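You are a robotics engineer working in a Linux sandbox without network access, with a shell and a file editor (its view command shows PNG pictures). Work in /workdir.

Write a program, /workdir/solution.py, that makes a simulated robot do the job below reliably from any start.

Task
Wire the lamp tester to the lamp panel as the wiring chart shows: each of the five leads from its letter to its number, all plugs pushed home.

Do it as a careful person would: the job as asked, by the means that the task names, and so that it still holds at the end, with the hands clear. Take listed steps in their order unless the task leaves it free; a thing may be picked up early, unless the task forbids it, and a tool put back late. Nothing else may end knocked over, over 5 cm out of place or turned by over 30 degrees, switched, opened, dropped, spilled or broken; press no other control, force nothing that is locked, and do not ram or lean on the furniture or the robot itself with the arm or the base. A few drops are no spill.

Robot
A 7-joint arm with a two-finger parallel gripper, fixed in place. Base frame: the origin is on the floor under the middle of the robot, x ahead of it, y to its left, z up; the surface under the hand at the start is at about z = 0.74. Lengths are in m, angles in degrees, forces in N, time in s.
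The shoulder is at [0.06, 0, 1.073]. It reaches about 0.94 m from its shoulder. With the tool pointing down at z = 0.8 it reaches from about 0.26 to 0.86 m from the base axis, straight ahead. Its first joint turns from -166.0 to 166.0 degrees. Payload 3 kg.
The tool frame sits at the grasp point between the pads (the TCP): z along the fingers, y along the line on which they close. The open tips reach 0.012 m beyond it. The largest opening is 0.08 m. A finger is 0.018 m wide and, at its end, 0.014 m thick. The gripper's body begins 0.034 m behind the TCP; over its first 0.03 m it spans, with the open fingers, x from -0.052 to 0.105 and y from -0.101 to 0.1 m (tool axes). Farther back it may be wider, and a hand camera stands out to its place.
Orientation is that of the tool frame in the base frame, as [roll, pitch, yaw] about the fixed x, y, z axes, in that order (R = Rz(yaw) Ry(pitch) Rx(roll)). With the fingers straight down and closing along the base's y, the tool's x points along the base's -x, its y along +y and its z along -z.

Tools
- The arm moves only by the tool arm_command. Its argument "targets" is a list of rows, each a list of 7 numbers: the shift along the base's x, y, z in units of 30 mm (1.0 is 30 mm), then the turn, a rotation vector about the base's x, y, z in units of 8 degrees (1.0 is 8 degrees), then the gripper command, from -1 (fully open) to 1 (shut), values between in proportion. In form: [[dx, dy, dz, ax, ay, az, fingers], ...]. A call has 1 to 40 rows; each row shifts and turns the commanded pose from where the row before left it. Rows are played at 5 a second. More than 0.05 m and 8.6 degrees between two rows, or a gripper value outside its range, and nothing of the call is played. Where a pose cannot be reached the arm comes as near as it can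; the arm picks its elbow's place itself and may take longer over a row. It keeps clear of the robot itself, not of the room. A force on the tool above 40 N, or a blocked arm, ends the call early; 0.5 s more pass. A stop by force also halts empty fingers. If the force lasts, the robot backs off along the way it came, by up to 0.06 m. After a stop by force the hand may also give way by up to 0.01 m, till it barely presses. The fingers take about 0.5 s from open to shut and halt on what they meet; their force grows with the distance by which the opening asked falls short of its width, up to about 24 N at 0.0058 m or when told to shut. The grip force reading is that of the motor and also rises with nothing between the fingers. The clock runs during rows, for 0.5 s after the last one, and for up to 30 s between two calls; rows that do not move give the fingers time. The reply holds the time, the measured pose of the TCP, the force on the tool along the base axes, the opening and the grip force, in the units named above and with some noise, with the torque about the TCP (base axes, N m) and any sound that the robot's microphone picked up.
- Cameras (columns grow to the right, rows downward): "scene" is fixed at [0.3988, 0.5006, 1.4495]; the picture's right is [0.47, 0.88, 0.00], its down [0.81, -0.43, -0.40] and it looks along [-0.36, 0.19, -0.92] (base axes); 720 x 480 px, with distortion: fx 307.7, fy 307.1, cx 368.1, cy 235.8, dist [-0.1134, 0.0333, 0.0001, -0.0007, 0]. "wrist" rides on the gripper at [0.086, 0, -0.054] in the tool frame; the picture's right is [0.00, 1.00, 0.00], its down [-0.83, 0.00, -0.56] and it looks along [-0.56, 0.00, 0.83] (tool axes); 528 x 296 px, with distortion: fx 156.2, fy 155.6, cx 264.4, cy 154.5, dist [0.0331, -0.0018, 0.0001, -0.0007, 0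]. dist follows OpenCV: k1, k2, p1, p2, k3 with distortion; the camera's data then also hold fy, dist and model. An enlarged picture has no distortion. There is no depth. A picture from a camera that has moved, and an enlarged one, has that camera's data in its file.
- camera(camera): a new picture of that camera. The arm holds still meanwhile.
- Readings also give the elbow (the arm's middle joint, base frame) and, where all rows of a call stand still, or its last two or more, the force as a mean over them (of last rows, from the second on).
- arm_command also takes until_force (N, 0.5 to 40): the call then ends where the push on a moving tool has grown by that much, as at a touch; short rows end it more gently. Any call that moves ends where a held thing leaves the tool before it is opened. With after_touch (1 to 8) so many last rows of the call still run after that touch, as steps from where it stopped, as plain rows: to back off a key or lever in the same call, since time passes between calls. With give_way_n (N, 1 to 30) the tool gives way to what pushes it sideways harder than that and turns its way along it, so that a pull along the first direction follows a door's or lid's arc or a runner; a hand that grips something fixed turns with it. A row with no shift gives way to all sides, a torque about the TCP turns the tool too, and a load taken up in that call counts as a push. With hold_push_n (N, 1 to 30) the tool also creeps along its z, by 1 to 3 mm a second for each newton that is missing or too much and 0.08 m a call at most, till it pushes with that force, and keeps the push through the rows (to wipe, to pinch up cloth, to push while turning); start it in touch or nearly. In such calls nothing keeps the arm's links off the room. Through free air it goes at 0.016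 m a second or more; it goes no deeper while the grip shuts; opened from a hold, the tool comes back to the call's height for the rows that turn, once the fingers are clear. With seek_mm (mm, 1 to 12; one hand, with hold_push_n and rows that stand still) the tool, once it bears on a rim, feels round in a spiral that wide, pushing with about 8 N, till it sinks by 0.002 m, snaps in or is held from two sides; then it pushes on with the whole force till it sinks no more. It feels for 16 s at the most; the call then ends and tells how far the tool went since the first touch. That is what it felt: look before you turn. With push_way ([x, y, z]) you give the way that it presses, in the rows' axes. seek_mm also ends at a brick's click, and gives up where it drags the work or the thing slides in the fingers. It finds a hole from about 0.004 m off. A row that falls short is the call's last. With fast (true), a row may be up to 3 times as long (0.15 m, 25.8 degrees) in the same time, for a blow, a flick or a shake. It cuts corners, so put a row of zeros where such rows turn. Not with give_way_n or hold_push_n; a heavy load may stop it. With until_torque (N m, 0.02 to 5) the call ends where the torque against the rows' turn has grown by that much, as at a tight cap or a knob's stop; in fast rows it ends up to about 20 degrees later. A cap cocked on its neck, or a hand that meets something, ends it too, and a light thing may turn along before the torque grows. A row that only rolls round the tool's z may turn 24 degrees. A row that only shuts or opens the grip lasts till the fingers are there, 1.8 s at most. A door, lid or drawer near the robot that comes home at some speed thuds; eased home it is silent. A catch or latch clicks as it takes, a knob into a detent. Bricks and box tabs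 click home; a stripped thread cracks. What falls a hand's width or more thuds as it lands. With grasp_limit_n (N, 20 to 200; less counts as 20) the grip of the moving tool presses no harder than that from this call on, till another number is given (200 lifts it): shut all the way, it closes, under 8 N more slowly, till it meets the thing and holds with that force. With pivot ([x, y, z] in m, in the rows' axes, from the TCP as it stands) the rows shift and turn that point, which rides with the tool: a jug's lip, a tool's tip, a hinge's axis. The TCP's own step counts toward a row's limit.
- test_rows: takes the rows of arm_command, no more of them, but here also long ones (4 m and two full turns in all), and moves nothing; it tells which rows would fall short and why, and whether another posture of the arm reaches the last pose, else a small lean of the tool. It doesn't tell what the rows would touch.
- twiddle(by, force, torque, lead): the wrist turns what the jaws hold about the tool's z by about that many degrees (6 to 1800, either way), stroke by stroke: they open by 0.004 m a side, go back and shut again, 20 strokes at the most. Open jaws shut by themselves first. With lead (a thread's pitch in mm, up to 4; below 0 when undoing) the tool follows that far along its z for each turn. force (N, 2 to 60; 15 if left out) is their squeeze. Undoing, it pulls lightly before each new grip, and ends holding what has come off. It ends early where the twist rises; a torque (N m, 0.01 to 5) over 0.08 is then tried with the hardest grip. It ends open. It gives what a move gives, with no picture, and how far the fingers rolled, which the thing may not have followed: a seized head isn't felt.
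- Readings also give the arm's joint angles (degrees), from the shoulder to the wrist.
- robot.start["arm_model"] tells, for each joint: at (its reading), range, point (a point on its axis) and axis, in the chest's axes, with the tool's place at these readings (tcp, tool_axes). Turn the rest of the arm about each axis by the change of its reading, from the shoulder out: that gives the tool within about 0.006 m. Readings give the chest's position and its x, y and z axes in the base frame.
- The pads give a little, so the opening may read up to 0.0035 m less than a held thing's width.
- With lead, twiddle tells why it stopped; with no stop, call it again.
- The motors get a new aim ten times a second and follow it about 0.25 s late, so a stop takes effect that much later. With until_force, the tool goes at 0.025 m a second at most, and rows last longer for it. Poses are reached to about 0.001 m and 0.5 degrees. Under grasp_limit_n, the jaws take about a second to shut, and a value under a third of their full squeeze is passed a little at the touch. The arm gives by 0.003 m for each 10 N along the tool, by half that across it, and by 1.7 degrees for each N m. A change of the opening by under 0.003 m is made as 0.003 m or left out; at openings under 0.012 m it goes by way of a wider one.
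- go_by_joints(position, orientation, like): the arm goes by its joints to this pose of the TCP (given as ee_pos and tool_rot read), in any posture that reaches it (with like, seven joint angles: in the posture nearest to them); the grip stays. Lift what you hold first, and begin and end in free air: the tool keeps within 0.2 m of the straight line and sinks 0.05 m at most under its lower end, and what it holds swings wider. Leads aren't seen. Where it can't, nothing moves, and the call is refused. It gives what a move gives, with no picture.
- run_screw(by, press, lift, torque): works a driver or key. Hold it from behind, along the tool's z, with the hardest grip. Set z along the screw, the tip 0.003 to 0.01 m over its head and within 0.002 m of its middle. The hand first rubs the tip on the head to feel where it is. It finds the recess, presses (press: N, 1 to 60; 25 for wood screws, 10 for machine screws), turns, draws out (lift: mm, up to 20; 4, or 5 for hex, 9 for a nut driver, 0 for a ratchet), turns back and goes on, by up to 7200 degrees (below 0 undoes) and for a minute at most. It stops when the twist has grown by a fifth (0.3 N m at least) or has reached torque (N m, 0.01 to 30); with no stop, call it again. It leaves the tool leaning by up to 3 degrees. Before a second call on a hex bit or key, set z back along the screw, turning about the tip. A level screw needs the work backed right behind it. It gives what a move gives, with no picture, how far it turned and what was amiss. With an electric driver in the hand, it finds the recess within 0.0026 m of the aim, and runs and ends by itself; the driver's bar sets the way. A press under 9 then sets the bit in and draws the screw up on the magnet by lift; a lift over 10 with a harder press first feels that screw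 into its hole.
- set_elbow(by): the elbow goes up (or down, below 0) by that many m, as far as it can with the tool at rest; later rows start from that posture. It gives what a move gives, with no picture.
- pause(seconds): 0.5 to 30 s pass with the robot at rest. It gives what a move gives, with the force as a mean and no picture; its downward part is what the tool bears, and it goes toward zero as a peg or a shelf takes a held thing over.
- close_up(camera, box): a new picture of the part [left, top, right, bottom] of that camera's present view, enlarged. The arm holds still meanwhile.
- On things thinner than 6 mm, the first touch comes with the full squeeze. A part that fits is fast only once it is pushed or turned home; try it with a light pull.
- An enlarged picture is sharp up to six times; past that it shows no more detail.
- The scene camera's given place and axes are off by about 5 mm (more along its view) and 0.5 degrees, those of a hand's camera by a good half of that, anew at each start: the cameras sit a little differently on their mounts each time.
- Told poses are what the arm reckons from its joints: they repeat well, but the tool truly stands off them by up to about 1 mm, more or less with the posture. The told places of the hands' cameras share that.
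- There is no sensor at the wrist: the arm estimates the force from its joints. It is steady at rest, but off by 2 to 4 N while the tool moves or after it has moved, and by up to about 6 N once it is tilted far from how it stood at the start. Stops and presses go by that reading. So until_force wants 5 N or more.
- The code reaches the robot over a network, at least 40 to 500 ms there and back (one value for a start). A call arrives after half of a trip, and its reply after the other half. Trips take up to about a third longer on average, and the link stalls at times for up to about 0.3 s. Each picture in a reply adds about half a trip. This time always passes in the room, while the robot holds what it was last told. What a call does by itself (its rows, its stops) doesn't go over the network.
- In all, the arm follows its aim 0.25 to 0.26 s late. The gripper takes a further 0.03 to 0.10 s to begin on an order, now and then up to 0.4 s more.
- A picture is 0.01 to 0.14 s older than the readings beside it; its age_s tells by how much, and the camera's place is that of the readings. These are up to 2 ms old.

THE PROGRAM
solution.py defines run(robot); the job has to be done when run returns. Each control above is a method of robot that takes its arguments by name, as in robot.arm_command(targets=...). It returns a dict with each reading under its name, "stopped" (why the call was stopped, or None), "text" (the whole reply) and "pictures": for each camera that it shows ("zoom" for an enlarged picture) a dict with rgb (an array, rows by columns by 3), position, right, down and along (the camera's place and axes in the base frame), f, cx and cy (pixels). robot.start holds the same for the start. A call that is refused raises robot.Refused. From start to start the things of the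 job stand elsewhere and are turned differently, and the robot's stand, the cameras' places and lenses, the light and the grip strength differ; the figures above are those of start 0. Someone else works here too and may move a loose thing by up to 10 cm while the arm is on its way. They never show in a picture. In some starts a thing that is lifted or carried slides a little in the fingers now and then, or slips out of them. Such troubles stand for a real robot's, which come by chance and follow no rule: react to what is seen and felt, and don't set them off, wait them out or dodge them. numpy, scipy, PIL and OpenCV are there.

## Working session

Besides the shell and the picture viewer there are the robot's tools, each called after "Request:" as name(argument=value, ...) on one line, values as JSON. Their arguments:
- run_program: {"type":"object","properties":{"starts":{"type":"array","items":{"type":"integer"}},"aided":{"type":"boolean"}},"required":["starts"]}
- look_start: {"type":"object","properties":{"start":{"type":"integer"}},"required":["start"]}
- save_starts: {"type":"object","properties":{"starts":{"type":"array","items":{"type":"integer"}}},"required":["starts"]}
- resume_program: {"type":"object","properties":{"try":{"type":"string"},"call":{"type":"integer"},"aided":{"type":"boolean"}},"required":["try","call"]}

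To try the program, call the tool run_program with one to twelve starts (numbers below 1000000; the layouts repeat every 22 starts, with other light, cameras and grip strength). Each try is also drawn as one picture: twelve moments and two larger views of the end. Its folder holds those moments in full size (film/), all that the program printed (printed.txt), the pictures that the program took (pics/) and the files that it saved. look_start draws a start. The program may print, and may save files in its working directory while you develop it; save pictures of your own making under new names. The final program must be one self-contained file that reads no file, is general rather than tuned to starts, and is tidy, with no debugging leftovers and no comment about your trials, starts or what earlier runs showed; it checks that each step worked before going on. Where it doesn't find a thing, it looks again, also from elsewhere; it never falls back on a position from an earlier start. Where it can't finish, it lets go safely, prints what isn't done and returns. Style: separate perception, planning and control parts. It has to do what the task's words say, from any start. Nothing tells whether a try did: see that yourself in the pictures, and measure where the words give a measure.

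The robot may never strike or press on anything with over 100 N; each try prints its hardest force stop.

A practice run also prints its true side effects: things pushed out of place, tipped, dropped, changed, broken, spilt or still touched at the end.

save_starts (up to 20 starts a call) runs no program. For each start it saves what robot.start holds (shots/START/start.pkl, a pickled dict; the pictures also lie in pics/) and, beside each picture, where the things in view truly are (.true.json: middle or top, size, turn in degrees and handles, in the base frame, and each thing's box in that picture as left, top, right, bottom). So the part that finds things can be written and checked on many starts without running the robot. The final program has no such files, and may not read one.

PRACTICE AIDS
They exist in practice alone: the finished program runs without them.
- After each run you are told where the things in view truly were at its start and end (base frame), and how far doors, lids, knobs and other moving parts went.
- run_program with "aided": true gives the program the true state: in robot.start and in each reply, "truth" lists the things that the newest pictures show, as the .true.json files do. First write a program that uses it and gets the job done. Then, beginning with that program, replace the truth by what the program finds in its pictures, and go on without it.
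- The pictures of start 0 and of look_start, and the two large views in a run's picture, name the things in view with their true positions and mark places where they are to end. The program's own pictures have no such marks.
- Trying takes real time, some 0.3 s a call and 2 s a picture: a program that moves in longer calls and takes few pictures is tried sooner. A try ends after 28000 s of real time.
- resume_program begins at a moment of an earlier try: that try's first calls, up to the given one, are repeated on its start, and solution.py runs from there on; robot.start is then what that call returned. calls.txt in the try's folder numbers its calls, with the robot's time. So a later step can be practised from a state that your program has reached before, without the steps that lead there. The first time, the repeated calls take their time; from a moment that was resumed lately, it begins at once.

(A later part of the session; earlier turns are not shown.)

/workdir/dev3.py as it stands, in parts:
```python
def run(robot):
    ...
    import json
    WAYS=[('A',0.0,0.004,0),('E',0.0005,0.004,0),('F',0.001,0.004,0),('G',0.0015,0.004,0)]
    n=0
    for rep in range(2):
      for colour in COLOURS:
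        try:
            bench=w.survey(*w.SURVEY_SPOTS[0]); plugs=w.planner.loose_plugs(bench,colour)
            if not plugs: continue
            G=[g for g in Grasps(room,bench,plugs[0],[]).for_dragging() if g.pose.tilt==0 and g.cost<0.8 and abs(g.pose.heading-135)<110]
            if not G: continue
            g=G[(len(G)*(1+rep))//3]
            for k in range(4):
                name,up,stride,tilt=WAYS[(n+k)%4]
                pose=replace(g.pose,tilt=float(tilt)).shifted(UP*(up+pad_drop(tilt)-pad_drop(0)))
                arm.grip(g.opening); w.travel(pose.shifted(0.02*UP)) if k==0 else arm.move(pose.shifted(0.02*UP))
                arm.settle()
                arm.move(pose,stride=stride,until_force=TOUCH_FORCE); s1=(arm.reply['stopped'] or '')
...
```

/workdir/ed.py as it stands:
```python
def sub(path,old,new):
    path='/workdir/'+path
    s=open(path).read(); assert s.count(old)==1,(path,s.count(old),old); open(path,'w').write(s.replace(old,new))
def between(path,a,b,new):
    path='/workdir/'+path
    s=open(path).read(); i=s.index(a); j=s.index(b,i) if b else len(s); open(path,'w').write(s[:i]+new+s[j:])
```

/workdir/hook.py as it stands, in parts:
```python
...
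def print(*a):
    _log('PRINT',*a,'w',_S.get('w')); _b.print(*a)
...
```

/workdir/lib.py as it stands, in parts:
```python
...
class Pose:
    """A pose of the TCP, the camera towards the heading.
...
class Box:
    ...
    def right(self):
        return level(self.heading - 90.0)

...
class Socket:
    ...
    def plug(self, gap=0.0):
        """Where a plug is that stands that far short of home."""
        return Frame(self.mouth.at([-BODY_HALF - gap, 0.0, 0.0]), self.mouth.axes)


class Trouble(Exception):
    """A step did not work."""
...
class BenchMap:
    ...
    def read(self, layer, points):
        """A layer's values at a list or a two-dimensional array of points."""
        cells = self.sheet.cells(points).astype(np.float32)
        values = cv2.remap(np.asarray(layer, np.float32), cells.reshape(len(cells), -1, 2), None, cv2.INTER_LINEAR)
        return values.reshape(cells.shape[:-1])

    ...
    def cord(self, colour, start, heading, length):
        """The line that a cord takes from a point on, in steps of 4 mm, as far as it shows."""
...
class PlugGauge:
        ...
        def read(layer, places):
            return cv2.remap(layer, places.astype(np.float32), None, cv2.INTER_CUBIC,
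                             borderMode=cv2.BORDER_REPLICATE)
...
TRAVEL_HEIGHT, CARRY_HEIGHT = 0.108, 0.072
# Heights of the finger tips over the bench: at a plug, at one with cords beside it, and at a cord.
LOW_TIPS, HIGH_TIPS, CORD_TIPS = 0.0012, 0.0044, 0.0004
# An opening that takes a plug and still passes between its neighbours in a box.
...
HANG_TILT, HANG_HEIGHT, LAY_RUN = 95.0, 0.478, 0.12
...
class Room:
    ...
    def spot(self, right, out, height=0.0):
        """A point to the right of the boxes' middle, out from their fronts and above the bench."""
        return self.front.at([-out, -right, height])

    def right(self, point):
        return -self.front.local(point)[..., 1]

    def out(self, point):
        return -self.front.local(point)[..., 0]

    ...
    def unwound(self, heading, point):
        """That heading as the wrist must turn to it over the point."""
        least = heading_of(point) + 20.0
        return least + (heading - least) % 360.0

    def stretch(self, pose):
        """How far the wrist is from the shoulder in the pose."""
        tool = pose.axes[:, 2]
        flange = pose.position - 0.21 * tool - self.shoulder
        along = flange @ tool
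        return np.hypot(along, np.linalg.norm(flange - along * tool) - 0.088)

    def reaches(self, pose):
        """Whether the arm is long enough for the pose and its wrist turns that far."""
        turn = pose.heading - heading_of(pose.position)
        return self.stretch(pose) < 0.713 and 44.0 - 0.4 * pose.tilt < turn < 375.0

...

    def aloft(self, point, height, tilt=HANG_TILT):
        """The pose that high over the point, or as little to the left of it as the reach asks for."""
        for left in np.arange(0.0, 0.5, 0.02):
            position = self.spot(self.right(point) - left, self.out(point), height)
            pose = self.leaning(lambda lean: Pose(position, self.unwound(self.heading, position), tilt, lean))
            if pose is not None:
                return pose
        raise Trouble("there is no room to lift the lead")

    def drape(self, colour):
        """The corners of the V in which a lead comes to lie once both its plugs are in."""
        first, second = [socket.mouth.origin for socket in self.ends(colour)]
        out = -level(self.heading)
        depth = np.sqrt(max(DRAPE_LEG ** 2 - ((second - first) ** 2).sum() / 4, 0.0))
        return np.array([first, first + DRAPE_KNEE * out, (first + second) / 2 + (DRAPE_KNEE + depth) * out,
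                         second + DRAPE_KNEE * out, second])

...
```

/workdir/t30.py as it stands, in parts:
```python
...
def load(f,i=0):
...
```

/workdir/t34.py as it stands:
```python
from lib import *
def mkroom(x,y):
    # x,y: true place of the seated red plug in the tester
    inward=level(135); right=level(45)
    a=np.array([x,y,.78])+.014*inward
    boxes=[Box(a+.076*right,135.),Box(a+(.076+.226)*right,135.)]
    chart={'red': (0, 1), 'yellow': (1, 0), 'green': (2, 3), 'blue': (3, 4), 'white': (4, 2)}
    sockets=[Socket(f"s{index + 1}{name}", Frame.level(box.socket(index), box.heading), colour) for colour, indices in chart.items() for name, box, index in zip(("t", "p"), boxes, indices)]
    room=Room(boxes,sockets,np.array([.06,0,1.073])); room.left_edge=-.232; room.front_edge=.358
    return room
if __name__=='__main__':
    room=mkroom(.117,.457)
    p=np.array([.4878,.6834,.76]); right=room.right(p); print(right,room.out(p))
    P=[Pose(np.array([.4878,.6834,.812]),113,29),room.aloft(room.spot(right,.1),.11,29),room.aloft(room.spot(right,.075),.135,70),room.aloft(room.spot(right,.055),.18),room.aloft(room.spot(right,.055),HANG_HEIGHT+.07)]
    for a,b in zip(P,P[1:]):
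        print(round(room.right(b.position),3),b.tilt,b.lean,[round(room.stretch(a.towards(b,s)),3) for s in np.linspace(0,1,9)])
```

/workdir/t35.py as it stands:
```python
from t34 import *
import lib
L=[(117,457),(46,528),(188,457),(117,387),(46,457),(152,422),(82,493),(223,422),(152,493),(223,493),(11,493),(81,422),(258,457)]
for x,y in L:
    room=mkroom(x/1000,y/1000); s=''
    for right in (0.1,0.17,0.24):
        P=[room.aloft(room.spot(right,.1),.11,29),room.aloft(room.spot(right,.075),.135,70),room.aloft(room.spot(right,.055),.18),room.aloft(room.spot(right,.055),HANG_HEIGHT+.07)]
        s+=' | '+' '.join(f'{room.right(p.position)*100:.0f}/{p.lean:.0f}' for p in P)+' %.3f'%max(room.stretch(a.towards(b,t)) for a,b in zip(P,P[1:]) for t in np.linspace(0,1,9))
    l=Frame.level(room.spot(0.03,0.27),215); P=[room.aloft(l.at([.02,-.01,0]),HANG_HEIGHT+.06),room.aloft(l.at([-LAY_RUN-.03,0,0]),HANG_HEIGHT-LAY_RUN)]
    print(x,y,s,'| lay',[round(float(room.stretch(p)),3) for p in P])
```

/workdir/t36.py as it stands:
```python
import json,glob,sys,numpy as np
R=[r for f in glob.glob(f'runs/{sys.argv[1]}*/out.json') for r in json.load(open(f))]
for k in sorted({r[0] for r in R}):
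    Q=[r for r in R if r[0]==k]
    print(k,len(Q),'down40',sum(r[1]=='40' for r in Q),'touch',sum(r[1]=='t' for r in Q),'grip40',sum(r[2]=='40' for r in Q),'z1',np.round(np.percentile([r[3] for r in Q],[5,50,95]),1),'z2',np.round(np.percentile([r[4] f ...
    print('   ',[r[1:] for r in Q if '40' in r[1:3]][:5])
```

Request:
run_program(starts=[219,49,201,208,214,221], aided=true)

```text
start 219: the program ran to its end; ended at 579 s after 469 calls; force stops 3, the hardest at 40 N; side effects: none; picture: runs/051_start219/film.png
truly, at the start (base frame, m): green lead middle [0.246, 0.375, 0.743]; green plug middle [0.135, 0.433, 0.746], turned -127.0 degrees; green plug middle [0.158, 0.468, 0.746], turned -131.0 degrees; white lead middle [0.205, 0.457, 0.743]; white plug middle [0.119, 0.55, 0.746], turned -146.0 degrees; white plug middle [0.156, 0.574, 0.746], turned -148.0 degrees; red lead middle [0.327, 0.423, 0.743]; red plug middle [0.221, 0.492, 0.746], turned -131.0 degrees; red plug middle [0.248, 0.521, 0.746], turned -138.0 degrees; blue lead middle [0.303, 0.533, 0.743]; blue plug middle [0.209, 0.618, 0.746], turned -142.0 degrees; blue plug middle [0.243, 0.645, 0.746], turned -142.0 degrees; yellow lead middle [0.405, 0.611, 0.743]; yellow plug middle [0.345, 0.722, 0.746], turned -161.0 degrees; yellow plug middle [0.386, 0.736, 0.746], turned -161.0 degrees
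truly, at the end (base frame, m): green lead middle [0.249, 0.377, 0.743]; green plug middle [0.135, 0.431, 0.746], turned -123.0 degrees; green plug middle [0.159, 0.468, 0.746], turned -126.0 degrees; white lead middle [0.205, 0.457, 0.743]; white plug middle [0.119, 0.55, 0.746], turned -146.0 degrees; white plug middle [0.152, 0.57, 0.746], turned -145.0 degrees; red lead middle [0.327, 0.423, 0.743]; red plug middle [0.221, 0.492, 0.746], turned -131.0 degrees; red plug middle [0.244, 0.517, 0.746], turned -131.0 degrees; blue lead middle [0.308, 0.529, 0.743]; blue plug middle [0.217, 0.613, 0.746], turned -147.0 degrees; blue plug middle [0.246, 0.641, 0.746], turned -139.0 degrees; yellow lead middle [0.405, 0.61, 0.743]; yellow plug middle [0.341, 0.721, 0.746], turned -160.0 degrees; yellow plug middle [0.388, 0.736, 0.746], turned -161.0 degrees; brake washer middle [0.488, 0.778, 0.744], turned 45.0 degrees

start 49: the program ran to its end; ended at 624 s after 459 calls; force stops 0; side effects: none; picture: runs/051_start49/film.png
truly, at the start (base frame, m): green lead middle [0.309, 0.232, 0.743]; green plug middle [0.197, 0.291, 0.746], turned -128.0 degrees; green plug middle [0.224, 0.326, 0.746], turned -128.0 degrees; white lead middle [0.284, 0.33, 0.743]; white plug middle [0.165, 0.373, 0.746], turned -120.0 degrees; white plug middle [0.187, 0.411, 0.746], turned -120.0 degrees; red lead middle [0.375, 0.353, 0.743]; red plug middle [0.269, 0.423, 0.746], turned -133.0 degrees; red plug middle [0.299, 0.455, 0.746], turned -133.0 degrees; blue lead middle [0.404, 0.447, 0.743]; blue plug middle [0.295, 0.513, 0.746], turned -131.0 degrees; blue plug middle [0.324, 0.546, 0.746], turned -131.0 degrees; yellow lead middle [0.52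, 0.537, 0.743]; yellow plug middle [0.42, 0.593, 0.746], turned -110.0 degrees; yellow plug middle [0.434, 0.634, 0.746], turned -110.0 degrees
truly, at the end (base frame, m): green lead middle [0.31, 0.227, 0.743]; green plug middle [0.198, 0.288, 0.746], turned -135.0 degrees; green plug middle [0.228, 0.324, 0.746], turned -127.0 degrees; white lead middle [0.29, 0.33, 0.743]; white plug middle [0.169, 0.371, 0.746], turned -121.0 degrees; white plug middle [0.194, 0.41, 0.746], turned -114.0 degrees; red lead middle [0.376, 0.354, 0.743]; red plug middle [0.269, 0.423, 0.746], turned -133.0 degrees; red plug middle [0.3, 0.456, 0.746], turned -135.0 degrees; blue lead middle [0.405, 0.448, 0.743]; blue plug middle [0.296, 0.512, 0.746], turned -128.0 degrees; blue plug middle [0.324, 0.547, 0.746], turned -131.0 degrees; yellow lead middle [0.518, 0.534, 0.743]; yellow plug middle [0.417, 0.591, 0.746], turned -110.0 degrees; yellow plug middle [0.435, 0.634, 0.746], turned -112.0 degrees; brake washer middle [0.559, 0.636, 0.744], turned 45.0 degrees

start 201: the program ran to its end; ended at 560 s after 478 calls; force stops 2, the hardest at 40 N; side effects: none; picture: runs/051_start201/film.png
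truly, at the start (base frame, m): green lead middle [0.191, 0.461, 0.742]; green plug middle [0.105, 0.517, 0.746], turned -99.0 degrees; green plug middle [0.112, 0.561, 0.746], turned -99.0 degrees; white lead middle [0.27, 0.419, 0.743]; white plug middle [0.185, 0.513, 0.746], turned -148.0 degrees; white plug middle [0.222, 0.537, 0.746], turned -148.0 degrees; red lead middle [0.294, 0.541, 0.743]; red plug middle [0.179, 0.595, 0.746], turned -125.0 degrees; red plug middle [0.204, 0.631, 0.746], turned -125.0 degrees; blue lead middle [0.438, 0.521, 0.743]; blue plug middle [0.333, 0.593, 0.746], turned -134.0 degrees; blue plug middle [0.364, 0.624, 0.746], turned -134.0 degrees; yellow lead middle [0.502, 0.641, 0.743]; yellow plug middle [0.407, 0.705, 0.746], turned -113.0 degrees; yellow plug middle [0.425, 0.745, 0.746], turned -113.0 degrees
truly, at the end (base frame, m): green lead middle [0.188, 0.458, 0.742]; green plug middle [0.104, 0.517, 0.746], turned -102.0 degrees; green plug middle [0.112, 0.561, 0.746], turned -101.0 degrees; white lead middle [0.275, 0.417, 0.743]; white plug middle [0.19, 0.505, 0.746], turned -151.0 degrees; white plug middle [0.226, 0.538, 0.746], turned -145.0 degrees; red lead middle [0.296, 0.534, 0.743]; red plug middle [0.184, 0.591, 0.746], turned -130.0 degrees; red plug middle [0.209, 0.626, 0.746], turned -124.0 degrees; blue lead middle [0.437, 0.52, 0.743]; blue plug middle [0.332, 0.591, 0.746], turned -134.0 degrees; blue plug middle [0.364, 0.624, 0.746], turned -134.0 degrees; yellow lead middle [0.5, 0.634, 0.743]; yellow plug middle [0.41, 0.703, 0.746], turned -122.0 degrees; yellow plug middle [0.427, 0.743, 0.746], turned -118.0 degrees; guard film roll middle [0.583, 0.711, 0.755], turned 45.0 degrees

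start 208: the program ran to its end; ended at 563 s after 393 calls; force stops 0; side effects: none; picture: runs/051_start208/film.png
truly, at the start (base frame, m): green lead middle [0.364, 0.305, 0.743]; green plug middle [0.266, 0.385, 0.746], turned -139.0 degrees; green plug middle [0.299, 0.414, 0.746], turned -139.0 degrees; white lead middle [0.409, 0.39, 0.743]; white plug middle [0.307, 0.455, 0.746], turned -123.0 degrees; white plug middle [0.331, 0.492, 0.746], turned -123.0 degrees; red lead middle [0.565, 0.382, 0.743]; red plug middle [0.444, 0.419, 0.746], turned -117.0 degrees; red plug middle [0.464, 0.458, 0.746], turned -117.0 degrees; blue lead middle [0.579, 0.494, 0.743]; blue plug middle [0.463, 0.545, 0.746], turned -123.0 degrees; blue plug middle [0.487, 0.582, 0.746], turned -123.0 degrees; yellow lead middle [0.642, 0.46, 0.744]; yellow plug middle [0.566, 0.561, 0.746], turned -152.0 degrees; yellow plug middle [0.606, 0.582, 0.746], turned -152.0 degrees
truly, at the end (base frame, m): green lead middle [0.365, 0.306, 0.743]; green plug middle [0.266, 0.385, 0.746], turned -137.0 degrees; green plug middle [0.299, 0.414, 0.746], turned -139.0 degrees; white lead middle [0.41, 0.385, 0.743]; white plug middle [0.309, 0.45, 0.746], turned -129.0 degrees; white plug middle [0.333, 0.492, 0.746], turned -121.0 degrees; red lead middle [0.566, 0.383, 0.743]; red plug middle [0.444, 0.419, 0.746], turned -117.0 degrees; red plug middle [0.467, 0.463, 0.746], turned -122.0 degrees; blue lead middle [0.578, 0.493, 0.743]; blue plug middle [0.464, 0.546, 0.746], turned -124.0 degrees; blue plug middle [0.487, 0.582, 0.746], turned -123.0 degrees; yellow lead middle [0.642, 0.46, 0.744]; yellow plug middle [0.566, 0.561, 0.746], turned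 -152.0 degrees; yellow plug middle [0.606, 0.582, 0.746], turned -153.0 degrees; brake washer middle [0.665, 0.672, 0.744], turned 45.0 degrees

start 214: the program ran to its end; ended at 595 s after 452 calls; force stops 0; side effects: none; picture: runs/051_start214/film.png
truly, at the start (base frame, m): green lead middle [0.383, 0.34, 0.743]; green plug middle [0.284, 0.42, 0.746], turned -139.0 degrees; green plug middle [0.318, 0.449, 0.746], turned -138.0 degrees; white lead middle [0.386, 0.409, 0.743]; white plug middle [0.315, 0.514, 0.746], turned -156.0 degrees; white plug middle [0.355, 0.531, 0.746], turned -156.0 degrees; red lead middle [0.511, 0.518, 0.743]; red plug middle [0.396, 0.567, 0.746], turned -124.0 degrees; red plug middle [0.418, 0.606, 0.746], turned -121.0 degrees; blue lead middle [0.576, 0.485, 0.743]; blue plug middle [0.493, 0.58, 0.746], turned -146.0 degrees; blue plug middle [0.534, 0.606, 0.746], turned -148.0 degrees; yellow lead middle [0.558, 0.588, 0.744]; yellow plug middle [0.455, 0.659, 0.746], turned -137.0 degrees; yellow plug middle [0.484, 0.693, 0.746], turned -140.0 degrees
truly, at the end (base frame, m): green lead middle [0.382, 0.334, 0.743]; green plug middle [0.285, 0.411, 0.746], turned -151.0 degrees; green plug middle [0.321, 0.446, 0.746], turned -136.0 degrees; white lead middle [0.384, 0.408, 0.743]; white plug middle [0.315, 0.514, 0.746], turned -156.0 degrees; white plug middle [0.356, 0.531, 0.746], turned -158.0 degrees; red lead middle [0.511, 0.521, 0.743]; red plug middle [0.396, 0.567, 0.746], turned -125.0 degrees; red plug middle [0.409, 0.585, 0.746], turned -93.0 degrees; blue lead middle [0.576, 0.485, 0.743]; blue plug middle [0.497, 0.584, 0.746], turned -152.0 degrees; blue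 plug middle [0.535, 0.605, 0.746], turned -150.0 degrees; yellow lead middle [0.565, 0.585, 0.743]; yellow plug middle [0.458, 0.655, 0.746], turned -139.0 degrees; yellow plug middle [0.492, 0.685, 0.746], turned -126.0 degrees; brake washer middle [0.665, 0.742, 0.744], turned 45.0 degrees

start 221: the program ran to its end; ended at 624 s after 456 calls; force stops 0; side effects: none; picture: runs/051_start221/film.png
truly, at the start (base frame, m): green lead middle [0.4, 0.357, 0.743]; green plug middle [0.286, 0.412, 0.746], turned -126.0 degrees; green plug middle [0.312, 0.448, 0.746], turned -126.0 degrees; white lead middle [0.464, 0.473, 0.743]; white plug middle [0.394, 0.578, 0.746], turned -157.0 degrees; white plug middle [0.435, 0.596, 0.746], turned -157.0 degrees; red lead middle [0.503, 0.35, 0.743]; red plug middle [0.416, 0.443, 0.746], turned -147.0 degrees; red plug middle [0.453, 0.467, 0.746], turned -147.0 degrees; blue lead middle [0.597, 0.447, 0.743]; blue plug middle [0.516, 0.545, 0.746], turned -150.0 degrees; blue plug middle [0.554, 0.566, 0.746], turned -150.0 degrees; yellow lead middle [0.61, 0.57, 0.743]; yellow plug middle [0.552, 0.683, 0.746], turned -163.0 degrees; yellow plug middle [0.594, 0.696, 0.746], turned -163.0 degrees
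truly, at the end (base frame, m): green lead middle [0.399, 0.355, 0.743]; green plug middle [0.287, 0.411, 0.746], turned -127.0 degrees; green plug middle [0.31, 0.446, 0.746], turned -128.0 degrees; white lead middle [0.465, 0.474, 0.743]; white plug middle [0.394, 0.578, 0.746], turned -157.0 degrees; white plug middle [0.436, 0.598, 0.746], turned -157.0 degrees; red lead middle [0.507, 0.351, 0.743]; red plug middle [0.416, 0.442, 0.746], turned -142.0 degrees; red plug middle [0.458, 0.468, 0.746], turned -146.0 degrees; blue lead middle [0.599, 0.443, 0.743]; blue plug middle [0.519, 0.541, 0.746], turned -153.0 degrees; blue plug middle [0.557, 0.561, 0.746], turned -146.0 degrees; yellow lead middle [0.616, 0.565, 0.743]; yellow plug middle [0.556, 0.674, 0.746], turned -166.0 degrees; yellow plug middle [0.6, 0.693, 0.746], turned -157.0 degrees; brake washer middle [0.7, 0.707, 0.744], turned 45.0 degrees
```

```bash
cd /workdir; python3 t36.py 051; python3 - <<'EOF'
import json,glob
for f in sorted(glob.glob('/workdir/runs/051*/out.json')):
    R=json.load(open(f)); print(f[14:26],{k:sum(r[6]<=.0005 for r in R if r[0]==k) for k in 'AEFG'},len(R)//4)
EOF
grep -n "CORD_TIPS" src/*.py
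```

```text
A 58 down40 2 touch 0 grip40 2 z1 [0.5 0.9 1.3] z2 [0.6 1.  1.4] missed 0 lost 0 w [1.6 2.1 2.5]
    [['40', '', 1.1, 1.4, 0.0022, 0.0022, 1.1], ['', '40', 0.9, 0.9, 0.0021, 0.0021, 2.9], ['', '40', 0.9, 1.0, 0.0027, 0.0027, 3.5], ['40', '', 1.1, 1.2, 0.0024, 0.0024, -0.6]]
E 58 down40 0 touch 1 grip40 1 z1 [0.8 1.2 1.8] z2 [0.8 1.2 1.8] missed 0 lost 0 w [1.7 2.2 2.5]
    [['', '40', 1.2, 1.0, 0.0013, 0.0013, 2.1]]
F 58 down40 0 touch 0 grip40 0 z1 [1.1 1.7 2.2] z2 [1.1 1.8 2.3] missed 0 lost 0 w [1.8 2.3 2.6]
    []
G 58 down40 0 touch 0 grip40 0 z1 [1.4 2.1 2.8] z2 [1.5 2.2 2.8] missed 0 lost 0 w [2.  2.4 2.8]
    []
051_start201 {'A': 0, 'E': 0, 'F': 0, 'G': 0} 10
051_start208 {'A': 0, 'E': 0, 'F': 0, 'G': 0} 8
051_start214 {'A': 0, 'E': 0, 'F': 0, 'G': 0} 10
051_start219 {'A': 0, 'E': 0, 'F': 0, 'G': 0} 10
051_start221 {'A': 0, 'E': 0, 'F': 0, 'G': 0} 10
051_start49/ {'A': 0, 'E': 0, 'F': 0, 'G': 0} 10
src/50_plan.py:14:LOW_TIPS, HIGH_TIPS, CORD_TIPS = 0.0012, 0.0044, 0.0004
src/50_plan.py:304:        pose = self.pose(point, heading_of(across.axes[:, 0]), tilt, CORD_TIPS)
src/50_plan.py:308:        cost = (1.5 * self.clutter(self.cord_layers, point, pose.heading, tilt, opening, CORD_TIPS)
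```

```bash
cd /workdir; cat > solution.py <<'EOF'
def run(robot):
    s = robot.start
    print(s["text"][:900])
    robot.camera(camera="wrist")
EOF
grep -h "grasp CORD" runs/02[2-9]*/log.txt runs/03[0-7]*/log.txt runs/040*/log.txt | grep -oP "tilt \d+" | sort | uniq -c; sed -n 241,248p runs/039_start219/calls.txt
```

```text
     87 tilt 0
     14 tilt 25
241 456.2 s test_rows
242 458.1 s arm_command
243 459.2 s arm_command
244 461.3 s arm_command
245 462.4 s arm_command
246 463.3 s arm_command
247 463.4 s close_up
248 469.4 s arm_command
```

Request:
resume_program(try="039_start219", call=244, aided=true)

```text
start 219: the program ran to its end; ended at 462 s after 1 calls; force stops 1, the hardest at 40 N; side effects: none; picture: runs/052_start219/film.png
truly, at the start (base frame, m): green lead middle [0.246, 0.375, 0.743]; green plug middle [0.135, 0.433, 0.746], turned -127.0 degrees; green plug middle [0.158, 0.468, 0.746], turned -131.0 degrees; white lead middle [0.205, 0.457, 0.743]; white plug middle [0.119, 0.55, 0.746], turned -146.0 degrees; white plug middle [0.156, 0.574, 0.746], turned -148.0 degrees; red lead middle [0.327, 0.423, 0.743]; red plug middle [0.221, 0.492, 0.746], turned -131.0 degrees; red plug middle [0.248, 0.521, 0.746], turned -138.0 degrees; blue lead middle [0.303, 0.533, 0.743]; blue plug middle [0.209, 0.618, 0.746], turned -142.0 degrees; blue plug middle [0.243, 0.645, 0.746], turned -142.0 degrees; yellow lead middle [0.405, 0.611, 0.743]; yellow plug middle [0.345, 0.722, 0.746], turned -161.0 degrees; yellow plug middle [0.386, 0.736, 0.746], turned -161.0 degrees
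truly, at the end (base frame, m): green lead middle [0.263, 0.604, 0.759]; green plug middle [0.1, 0.582, 0.78], turned 45.0 degrees; white lead middle [0.29, 0.604, 0.763]; red lead middle [0.328, 0.422, 0.743]; red plug middle [0.223, 0.489, 0.746], turned -127.0 degrees; red plug middle [0.248, 0.521, 0.746], turned -138.0 degrees; blue lead middle [0.29, 0.629, 0.761]; blue plug middle [0.127, 0.609, 0.78], turned 45.0 degrees; yellow lead middle [0.405, 0.611, 0.743]; brake washer middle [0.488, 0.778, 0.744], turned 45.0 degrees; large thumb nut middle [0.438, 0.827, 0.747], turned -135.0 degrees; guard film roll middle [0.583, 0.711, 0.755], turned 45.0 degrees
clock: 461.3
ee_pos: [0.2275, 0.4861, 0.7552]
tool_rot: [179.9, -29.2, 143.1]
ft_force: [-2.9, 0.7, 2.0]
ft_torque: [-0.03, -0.31, -0.23]
width: 0.0201
grasp_force: 0.1
joint angles: [57.8, 31.8, 10.2, 128.9, 62.9, 26.1, 44.2]
elbow: [0.173, 0.207, 1.2989]
joints allow a turn about the tool's z of: [80.0, -340.0]
chest position: [-0.0001, -0.0, 1.0731]
chest axes: [[1.0, 0.0, 0.0], [0.0, 1.0, 0.0], [0.0, 0.0, 1.0]]
stops so far: 2, the hardest at 40 N
stopped in row 6: the force on the tool passed its limit at 40 N (the readings are from after the stop); the commanded pose is now the measured one
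```

```bash
cd /workdir; sed -i "s/WAYS=.*/WAYS=[('H',0.0,0.004,25),('I',0.0008,0.004,25),('J',0.0013,0.004,25),('K',0.0008,0.004,0)]/; s/ and abs(g.pose.heading-135)<110\]/ and abs(g.pose.heading-135)<110 and room.free(replace(g.pose,tilt=25.).shifted(UP*.003),g.opening)]/" dev3.py; cat lib.py dev3.py > solution.py; python3 -c "import solution"
python3 - <<'EOF'
from ed import *
between('src/50_plan.py','    def aloft(self','    def drape(self','''    def aloft(self, point, height, tilt=HANG_TILT):
        """The pose that high over the point, or as little to the left of it as leaves some reach to spare."""
        for left in np.arange(0.0, 0.5, 0.01):
            position = self.spot(self.right(point) - left, self.out(point), height)
            pose = Pose(position, self.unwound(self.heading, position), tilt)
            if self.reaches(pose, spare=0.008):
                return pose
        raise Trouble("there is no room to lift the lead")

''')
sub('src/50_plan.py','''    def reaches(self, pose):
        """Whether the arm is long enough for the pose and its wrist turns that far."""''','''    def reaches(self, pose, spare=0.0):
        """Whether the arm is long enough for the pose, with that much to spare, and its wrist turns that far."""''')
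sub('src/50_plan.py','self.stretch(pose) < 0.713 and','self.stretch(pose) + spare < 0.713 and')
EOF
diff src src_037; cat src/*.py > lib2.py; sed 's/from lib import/from lib2 import/' t34.py > t34b.py; sed 's/from t34 import/from t34b import/; /^import lib/d' t35.py > t35b.py; python3 t35b.py
```

```text
diff src/50_plan.py src_037/50_plan.py
116,117c116,117
<     def reaches(self, pose, spare=0.0):
<         """Whether the arm is long enough for the pose, with that much to spare, and its wrist turns that far."""
---
>     def reaches(self, pose):
>         """Whether the arm is long enough for the pose and its wrist turns that far."""
119c119
<         return self.stretch(pose) + spare < 0.713 and 44.0 - 0.4 * pose.tilt < turn < 375.0
---
>         return self.stretch(pose) < 0.713 and 44.0 - 0.4 * pose.tilt < turn < 375.0
157,158c157,158
<         """The pose that high over the point, or as little to the left of it as leaves some reach to spare."""
<         for left in np.arange(0.0, 0.5, 0.01):
---
>         """The pose that high over the point, or as little to the left of it as the reach asks for."""
>         for left in np.arange(0.0, 0.5, 0.02):
160,161c160,161
<             pose = Pose(position, self.unwound(self.heading, position), tilt)
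<             if self.reaches(pose, spare=0.008):
---
>             pose = self.leaning(lambda lean: Pose(position, self.unwound(self.heading, position), tilt, lean))
>             if pose is not None:
117 457  | 10/0 10/0 10/0 10/0 0.595 | 17/0 17/0 17/0 17/0 0.662 | 23/0 22/0 22/0 21/0 0.704 | lay [0.533, 0.675]
46 528  | 10/0 10/0 10/0 10/0 0.609 | 17/0 17/0 17/0 17/0 0.674 | 21/0 21/0 20/0 20/0 0.703 | lay [0.511, 0.651]
188 457  | 10/0 10/0 10/0 10/0 0.642 | 17/0 17/0 17/0 16/0 0.704 | 18/0 17/0 17/0 16/0 0.704 | lay [0.595, 0.702]
117 387  | 10/0 10/0 10/0 10/0 0.546 | 17/0 17/0 17/0 17/0 0.613 | 24/0 24/0 24/0 24/0 0.681 | lay [0.508, 0.646]
46 457  | 10/0 10/0 10/0 10/0 0.552 | 17/0 17/0 17/0 17/0 0.618 | 24/0 24/0 24/0 24/0 0.685 | lay [0.474, 0.613]
152 422  | 10/0 10/0 10/0 10/0 0.594 | 17/0 17/0 17/0 17/0 0.661 | 23/0 23/0 22/0 21/0 0.705 | lay [0.551, 0.692]
82 493  | 10/0 10/0 10/0 10/0 0.600 | 17/0 17/0 17/0 17/0 0.667 | 22/0 22/0 21/0 20/0 0.701 | lay [0.52, 0.662]
223 422  | 10/0 10/0 10/0 10/0 0.645 | 17/0 17/0 16/0 16/0 0.703 | 18/0 17/0 16/0 16/0 0.703 | lay [0.615, 0.703]
152 493  | 10/0 10/0 10/0 10/0 0.643 | 17/0 17/0 17/0 16/0 0.704 | 18/0 17/0 17/0 16/0 0.704 | lay [0.579, 0.704]
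223 493  | 10/0 10/0 10/0 10/0 0.690 | 13/0 12/0 12/0 11/0 0.704 | 13/0 12/0 12/0 11/0 0.704 | lay [0.64, 0.702]
11 493  | 10/0 10/0 10/0 10/0 0.563 | 17/0 17/0 17/0 17/0 0.628 | 24/0 24/0 24/0 24/0 0.694 | lay [0.465, 0.602]
81 422  | 10/0 10/0 10/0 10/0 0.547 | 17/0 17/0 17/0 17/0 0.613 | 24/0 24/0 24/0 24/0 0.681 | lay [0.488, 0.627]
258 457  | 10/0 10/0 10/0 10/0 0.693 | 13/0 12/0 11/0 11/0 0.702 | 13/0 12/0 11/0 11/0 0.702 | lay [0.658, 0.703]
```

Request:
run_program(starts=[219,201,208,214], aided=true)

```text
start 219: the program ran to its end; ended at 587 s after 472 calls; force stops 1, the hardest at 40 N; side effects: none; picture: runs/053_start219/film.png
truly, at the start (base frame, m): green lead middle [0.246, 0.375, 0.743]; green plug middle [0.135, 0.433, 0.746], turned -127.0 degrees; green plug middle [0.158, 0.468, 0.746], turned -131.0 degrees; white lead middle [0.205, 0.457, 0.743]; white plug middle [0.119, 0.55, 0.746], turned -146.0 degrees; white plug middle [0.156, 0.574, 0.746], turned -148.0 degrees; red lead middle [0.327, 0.423, 0.743]; red plug middle [0.221, 0.492, 0.746], turned -131.0 degrees; red plug middle [0.248, 0.521, 0.746], turned -138.0 degrees; blue lead middle [0.303, 0.533, 0.743]; blue plug middle [0.209, 0.618, 0.746], turned -142.0 degrees; blue plug middle [0.243, 0.645, 0.746], turned -142.0 degrees; yellow lead middle [0.405, 0.611, 0.743]; yellow plug middle [0.345, 0.722, 0.746], turned -161.0 degrees; yellow plug middle [0.386, 0.736, 0.746], turned -161.0 degrees
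truly, at the end (base frame, m): green lead middle [0.247, 0.377, 0.743]; green plug middle [0.135, 0.432, 0.746], turned -125.0 degrees; green plug middle [0.158, 0.469, 0.746], turned -126.0 degrees; white lead middle [0.205, 0.457, 0.743]; white plug middle [0.119, 0.55, 0.746], turned -146.0 degrees; white plug middle [0.153, 0.572, 0.746], turned -145.0 degrees; red lead middle [0.326, 0.42, 0.743]; red plug middle [0.221, 0.492, 0.746], turned -131.0 degrees; red plug middle [0.254, 0.523, 0.746], turned -123.0 degrees; blue lead middle [0.305, 0.535, 0.743]; blue plug middle [0.207, 0.617, 0.746], turned -141.0 degrees; blue plug middle [0.242, 0.645, 0.746], turned -141.0 degrees; yellow lead middle [0.406, 0.61, 0.743]; yellow plug middle [0.345, 0.723, 0.746], turned -161.0 degrees; yellow plug middle [0.387, 0.735, 0.746], turned -161.0 degrees; brake washer middle [0.488, 0.778, 0.744], turned 45.0 degrees

start 201: the program ran to its end; ended at 559 s after 469 calls; force stops 0; side effects: none; picture: runs/053_start201/film.png
truly, at the start (base frame, m): green lead middle [0.191, 0.461, 0.742]; green plug middle [0.105, 0.517, 0.746], turned -99.0 degrees; green plug middle [0.112, 0.561, 0.746], turned -99.0 degrees; white lead middle [0.27, 0.419, 0.743]; white plug middle [0.185, 0.513, 0.746], turned -148.0 degrees; white plug middle [0.222, 0.537, 0.746], turned -148.0 degrees; red lead middle [0.294, 0.541, 0.743]; red plug middle [0.179, 0.595, 0.746], turned -125.0 degrees; red plug middle [0.204, 0.631, 0.746], turned -125.0 degrees; blue lead middle [0.438, 0.521, 0.743]; blue plug middle [0.333, 0.593, 0.746], turned -134.0 degrees; blue plug middle [0.364, 0.624, 0.746], turned -134.0 degrees; yellow lead middle [0.502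, 0.641, 0.743]; yellow plug middle [0.407, 0.705, 0.746], turned -113.0 degrees; yellow plug middle [0.425, 0.745, 0.746], turned -113.0 degrees
truly, at the end (base frame, m): green lead middle [0.19, 0.459, 0.743]; green plug middle [0.104, 0.517, 0.746], turned -103.0 degrees; green plug middle [0.112, 0.561, 0.746], turned -100.0 degrees; white lead middle [0.274, 0.416, 0.743]; white plug middle [0.187, 0.51, 0.746], turned -152.0 degrees; white plug middle [0.228, 0.532, 0.746], turned -146.0 degrees; red lead middle [0.296, 0.538, 0.743]; red plug middle [0.193, 0.583, 0.746], turned -134.0 degrees; red plug middle [0.198, 0.634, 0.746], turned -126.0 degrees; blue lead middle [0.437, 0.521, 0.743]; blue plug middle [0.334, 0.595, 0.746], turned -136.0 degrees; blue plug middle [0.364, 0.624, 0.746], turned -134.0 degrees; yellow lead middle [0.502, 0.639, 0.743]; yellow plug middle [0.41, 0.703, 0.746], turned -119.0 degrees; yellow plug middle [0.426, 0.746, 0.746], turned -112.0 degrees

start 208: the program ran to its end; ended at 561 s after 384 calls; force stops 0; side effects: none; picture: runs/053_start208/film.png
truly, at the start (base frame, m): green lead middle [0.364, 0.305, 0.743]; green plug middle [0.266, 0.385, 0.746], turned -139.0 degrees; green plug middle [0.299, 0.414, 0.746], turned -139.0 degrees; white lead middle [0.409, 0.39, 0.743]; white plug middle [0.307, 0.455, 0.746], turned -123.0 degrees; white plug middle [0.331, 0.492, 0.746], turned -123.0 degrees; red lead middle [0.565, 0.382, 0.743]; red plug middle [0.444, 0.419, 0.746], turned -117.0 degrees; red plug middle [0.464, 0.458, 0.746], turned -117.0 degrees; blue lead middle [0.579, 0.494, 0.743]; blue plug middle [0.463, 0.545, 0.746], turned -123.0 degrees; blue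 plug middle [0.487, 0.582, 0.746], turned -123.0 degrees; yellow lead middle [0.642, 0.46, 0.744]; yellow plug middle [0.566, 0.561, 0.746], turned -152.0 degrees; yellow plug middle [0.606, 0.582, 0.746], turned -152.0 degrees
truly, at the end (base frame, m): green lead middle [0.363, 0.304, 0.743]; green plug middle [0.266, 0.384, 0.746], turned -140.0 degrees; green plug middle [0.298, 0.414, 0.746], turned -139.0 degrees; white lead middle [0.407, 0.385, 0.743]; white plug middle [0.309, 0.452, 0.746], turned -127.0 degrees; white plug middle [0.331, 0.493, 0.746], turned -122.0 degrees; red lead middle [0.566, 0.385, 0.743]; red plug middle [0.444, 0.419, 0.746], turned -117.0 degrees; red plug middle [0.464, 0.461, 0.746], turned -117.0 degrees; blue lead middle [0.578, 0.493, 0.743]; blue plug middle [0.463, 0.546, 0.746], turned -127.0 degrees; blue plug middle [0.487, 0.582, 0.746], turned -123.0 degrees; yellow lead middle [0.642, 0.46, 0.744]; yellow plug middle [0.566, 0.561, 0.746], turned -152.0 degrees; yellow plug middle [0.606, 0.582, 0.746], turned -153.0 degrees; brake washer middle [0.665, 0.672, 0.744], turned 45.0 degrees

start 214: the program ran to its end; ended at 605 s after 457 calls; force stops 0; side effects: none; picture: runs/053_start214/film.png
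truly, at the start (base frame, m): green lead middle [0.383, 0.34, 0.743]; green plug middle [0.284, 0.42, 0.746], turned -139.0 degrees; green plug middle [0.318, 0.449, 0.746], turned -138.0 degrees; white lead middle [0.386, 0.409, 0.743]; white plug middle [0.315, 0.514, 0.746], turned -156.0 degrees; white plug middle [0.355, 0.531, 0.746], turned -156.0 degrees; red lead middle [0.511, 0.518, 0.743]; red plug middle [0.396, 0.567, 0.746], turned -124.0 degrees; red plug middle [0.418, 0.606, 0.746], turned -121.0 degrees; blue lead middle [0.576, 0.485, 0.743]; blue plug middle [0.493, 0.58, 0.746], turned -146.0 degrees; blue plug middle [0.534, 0.606, 0.746], turned -148.0 degrees; yellow lead middle [0.558, 0.588, 0.744]; yellow plug middle [0.455, 0.659, 0.746], turned -137.0 degrees; yellow plug middle [0.484, 0.693, 0.746], turned -140.0 degrees
truly, at the end (base frame, m): green lead middle [0.382, 0.338, 0.743]; green plug middle [0.282, 0.416, 0.746], turned -143.0 degrees; green plug middle [0.32, 0.449, 0.746], turned -132.0 degrees; white lead middle [0.384, 0.408, 0.744]; white plug middle [0.315, 0.514, 0.746], turned -157.0 degrees; white plug middle [0.357, 0.53, 0.746], turned -164.0 degrees; red lead middle [0.51, 0.516, 0.743]; red plug middle [0.395, 0.567, 0.746], turned -126.0 degrees; red plug middle [0.418, 0.606, 0.746], turned -121.0 degrees; blue lead middle [0.584, 0.484, 0.744]; blue plug middle [0.495, 0.58, 0.746], turned -147.0 degrees; blue plug middle [0.539, 0.595, 0.746], turned -164.0 degrees; yellow lead middle [0.556, 0.584, 0.744]; yellow plug middle [0.479, 0.673, 0.746], turned -157.0 degrees; yellow plug middle [0.486, 0.695, 0.746], turned -136.0 degrees; brake washer middle [0.665, 0.742, 0.744], turned 45.0 degrees
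```

```bash
cd /workdir; python3 t36.py 053
```

```text
H 38 down40 1 touch 0 grip40 0 z1 [0.5 0.9 1.3] z2 [0.5 0.9 1.3] missed 5 lost 0 w [0.3 1.6 2.1]
    [['40', '', 1.1, 1.1, 0.0021, 0.0021, 0.2]]
I 38 down40 0 touch 0 grip40 0 z1 [1.  1.4 2.1] z2 [1.1 1.5 2.2] missed 6 lost 0 w [0.  1.5 2.1]
    []
J 38 down40 0 touch 0 grip40 0 z1 [1.4 1.9 2.7] z2 [1.4 2.  2.8] missed 6 lost 3 w [0.  1.4 2.1]
    []
K 38 down40 0 touch 0 grip40 0 z1 [0.9 1.5 1.9] z2 [1.1 1.5 2.1] missed 0 lost 0 w [1.7 2.2 2.5]
    []
```

```bash
cd /workdir; python3 - <<'EOF'
from ed import *
p='src/50_plan.py'
sub(p,'''# Heights of the finger tips over the bench: at a plug, at one with cords beside it, and at a cord.
LOW_TIPS, HIGH_TIPS, CORD_TIPS = 0.0012, 0.0044, 0.0004''','''# Heights of the finger tips over the bench: the usual one, and one that clears cords beside a plug.
LOW_TIPS, HIGH_TIPS = 0.0012, 0.0044''')
s=open(p).read().replace('CORD_TIPS','LOW_TIPS'); open(p,'w').write(s)
EOF
rm -f lib2.py t34b.py t35b.py; sh mk.sh; cp lib.py solution.py; python3 lint.py; python3 -c "import solution; print('ok')"; diff solution.py final_22.py; cp -r src src_054; md5sum solution.py
```

```text
never read: ['_', '__init__']
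undefined: set()
2082 lines
ok
888,889c888,889
< # Heights of the finger tips over the bench: the usual one, and one that clears cords beside a plug.
< LOW_TIPS, HIGH_TIPS = 0.0012, 0.0044
---
> # Heights of the finger tips over the bench: at a plug, at one with cords beside it, and at a cord.
> LOW_TIPS, HIGH_TIPS, CORD_TIPS = 0.0012, 0.0044, 0.0004
991,992c991,992
<     def reaches(self, pose, spare=0.0):
<         """Whether the arm is long enough for the pose, with that much to spare, and its wrist turns that far."""
---
>     def reaches(self, pose):
>         """Whether the arm is long enough for the pose and its wrist turns that far."""
994c994
<         return self.stretch(pose) + spare < 0.713 and 44.0 - 0.4 * pose.tilt < turn < 375.0
---
>         return self.stretch(pose) < 0.713 and 44.0 - 0.4 * pose.tilt < turn < 375.0
1032,1033c1032,1033
<         """The pose that high over the point, or as little to the left of it as leaves some reach to spare."""
<         for left in np.arange(0.0, 0.5, 0.01):
---
>         """The pose that high over the point, or as little to the left of it as the reach asks for."""
>         for left in np.arange(0.0, 0.5, 0.02):
1035,1036c1035,1036
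<             pose = Pose(position, self.unwound(self.heading, position), tilt)
<             if self.reaches(pose, spare=0.008):
---
>             pose = self.leaning(lambda lean: Pose(position, self.unwound(self.heading, position), tilt, lean))
>             if pose is not None:
1179c1179
<         pose = self.pose(point, heading_of(across.axes[:, 0]), tilt, LOW_TIPS)
---
>         pose = self.pose(point, heading_of(across.axes[:, 0]), tilt, CORD_TIPS)
1183c1183
<         cost = (1.5 * self.clutter(self.cord_layers, point, pose.heading, tilt, opening, LOW_TIPS)
---
>         cost = (1.5 * self.clutter(self.cord_layers, point, pose.heading, tilt, opening, CORD_TIPS)
fb237eadd932db9b8270f387ccb72114  solution.py
```

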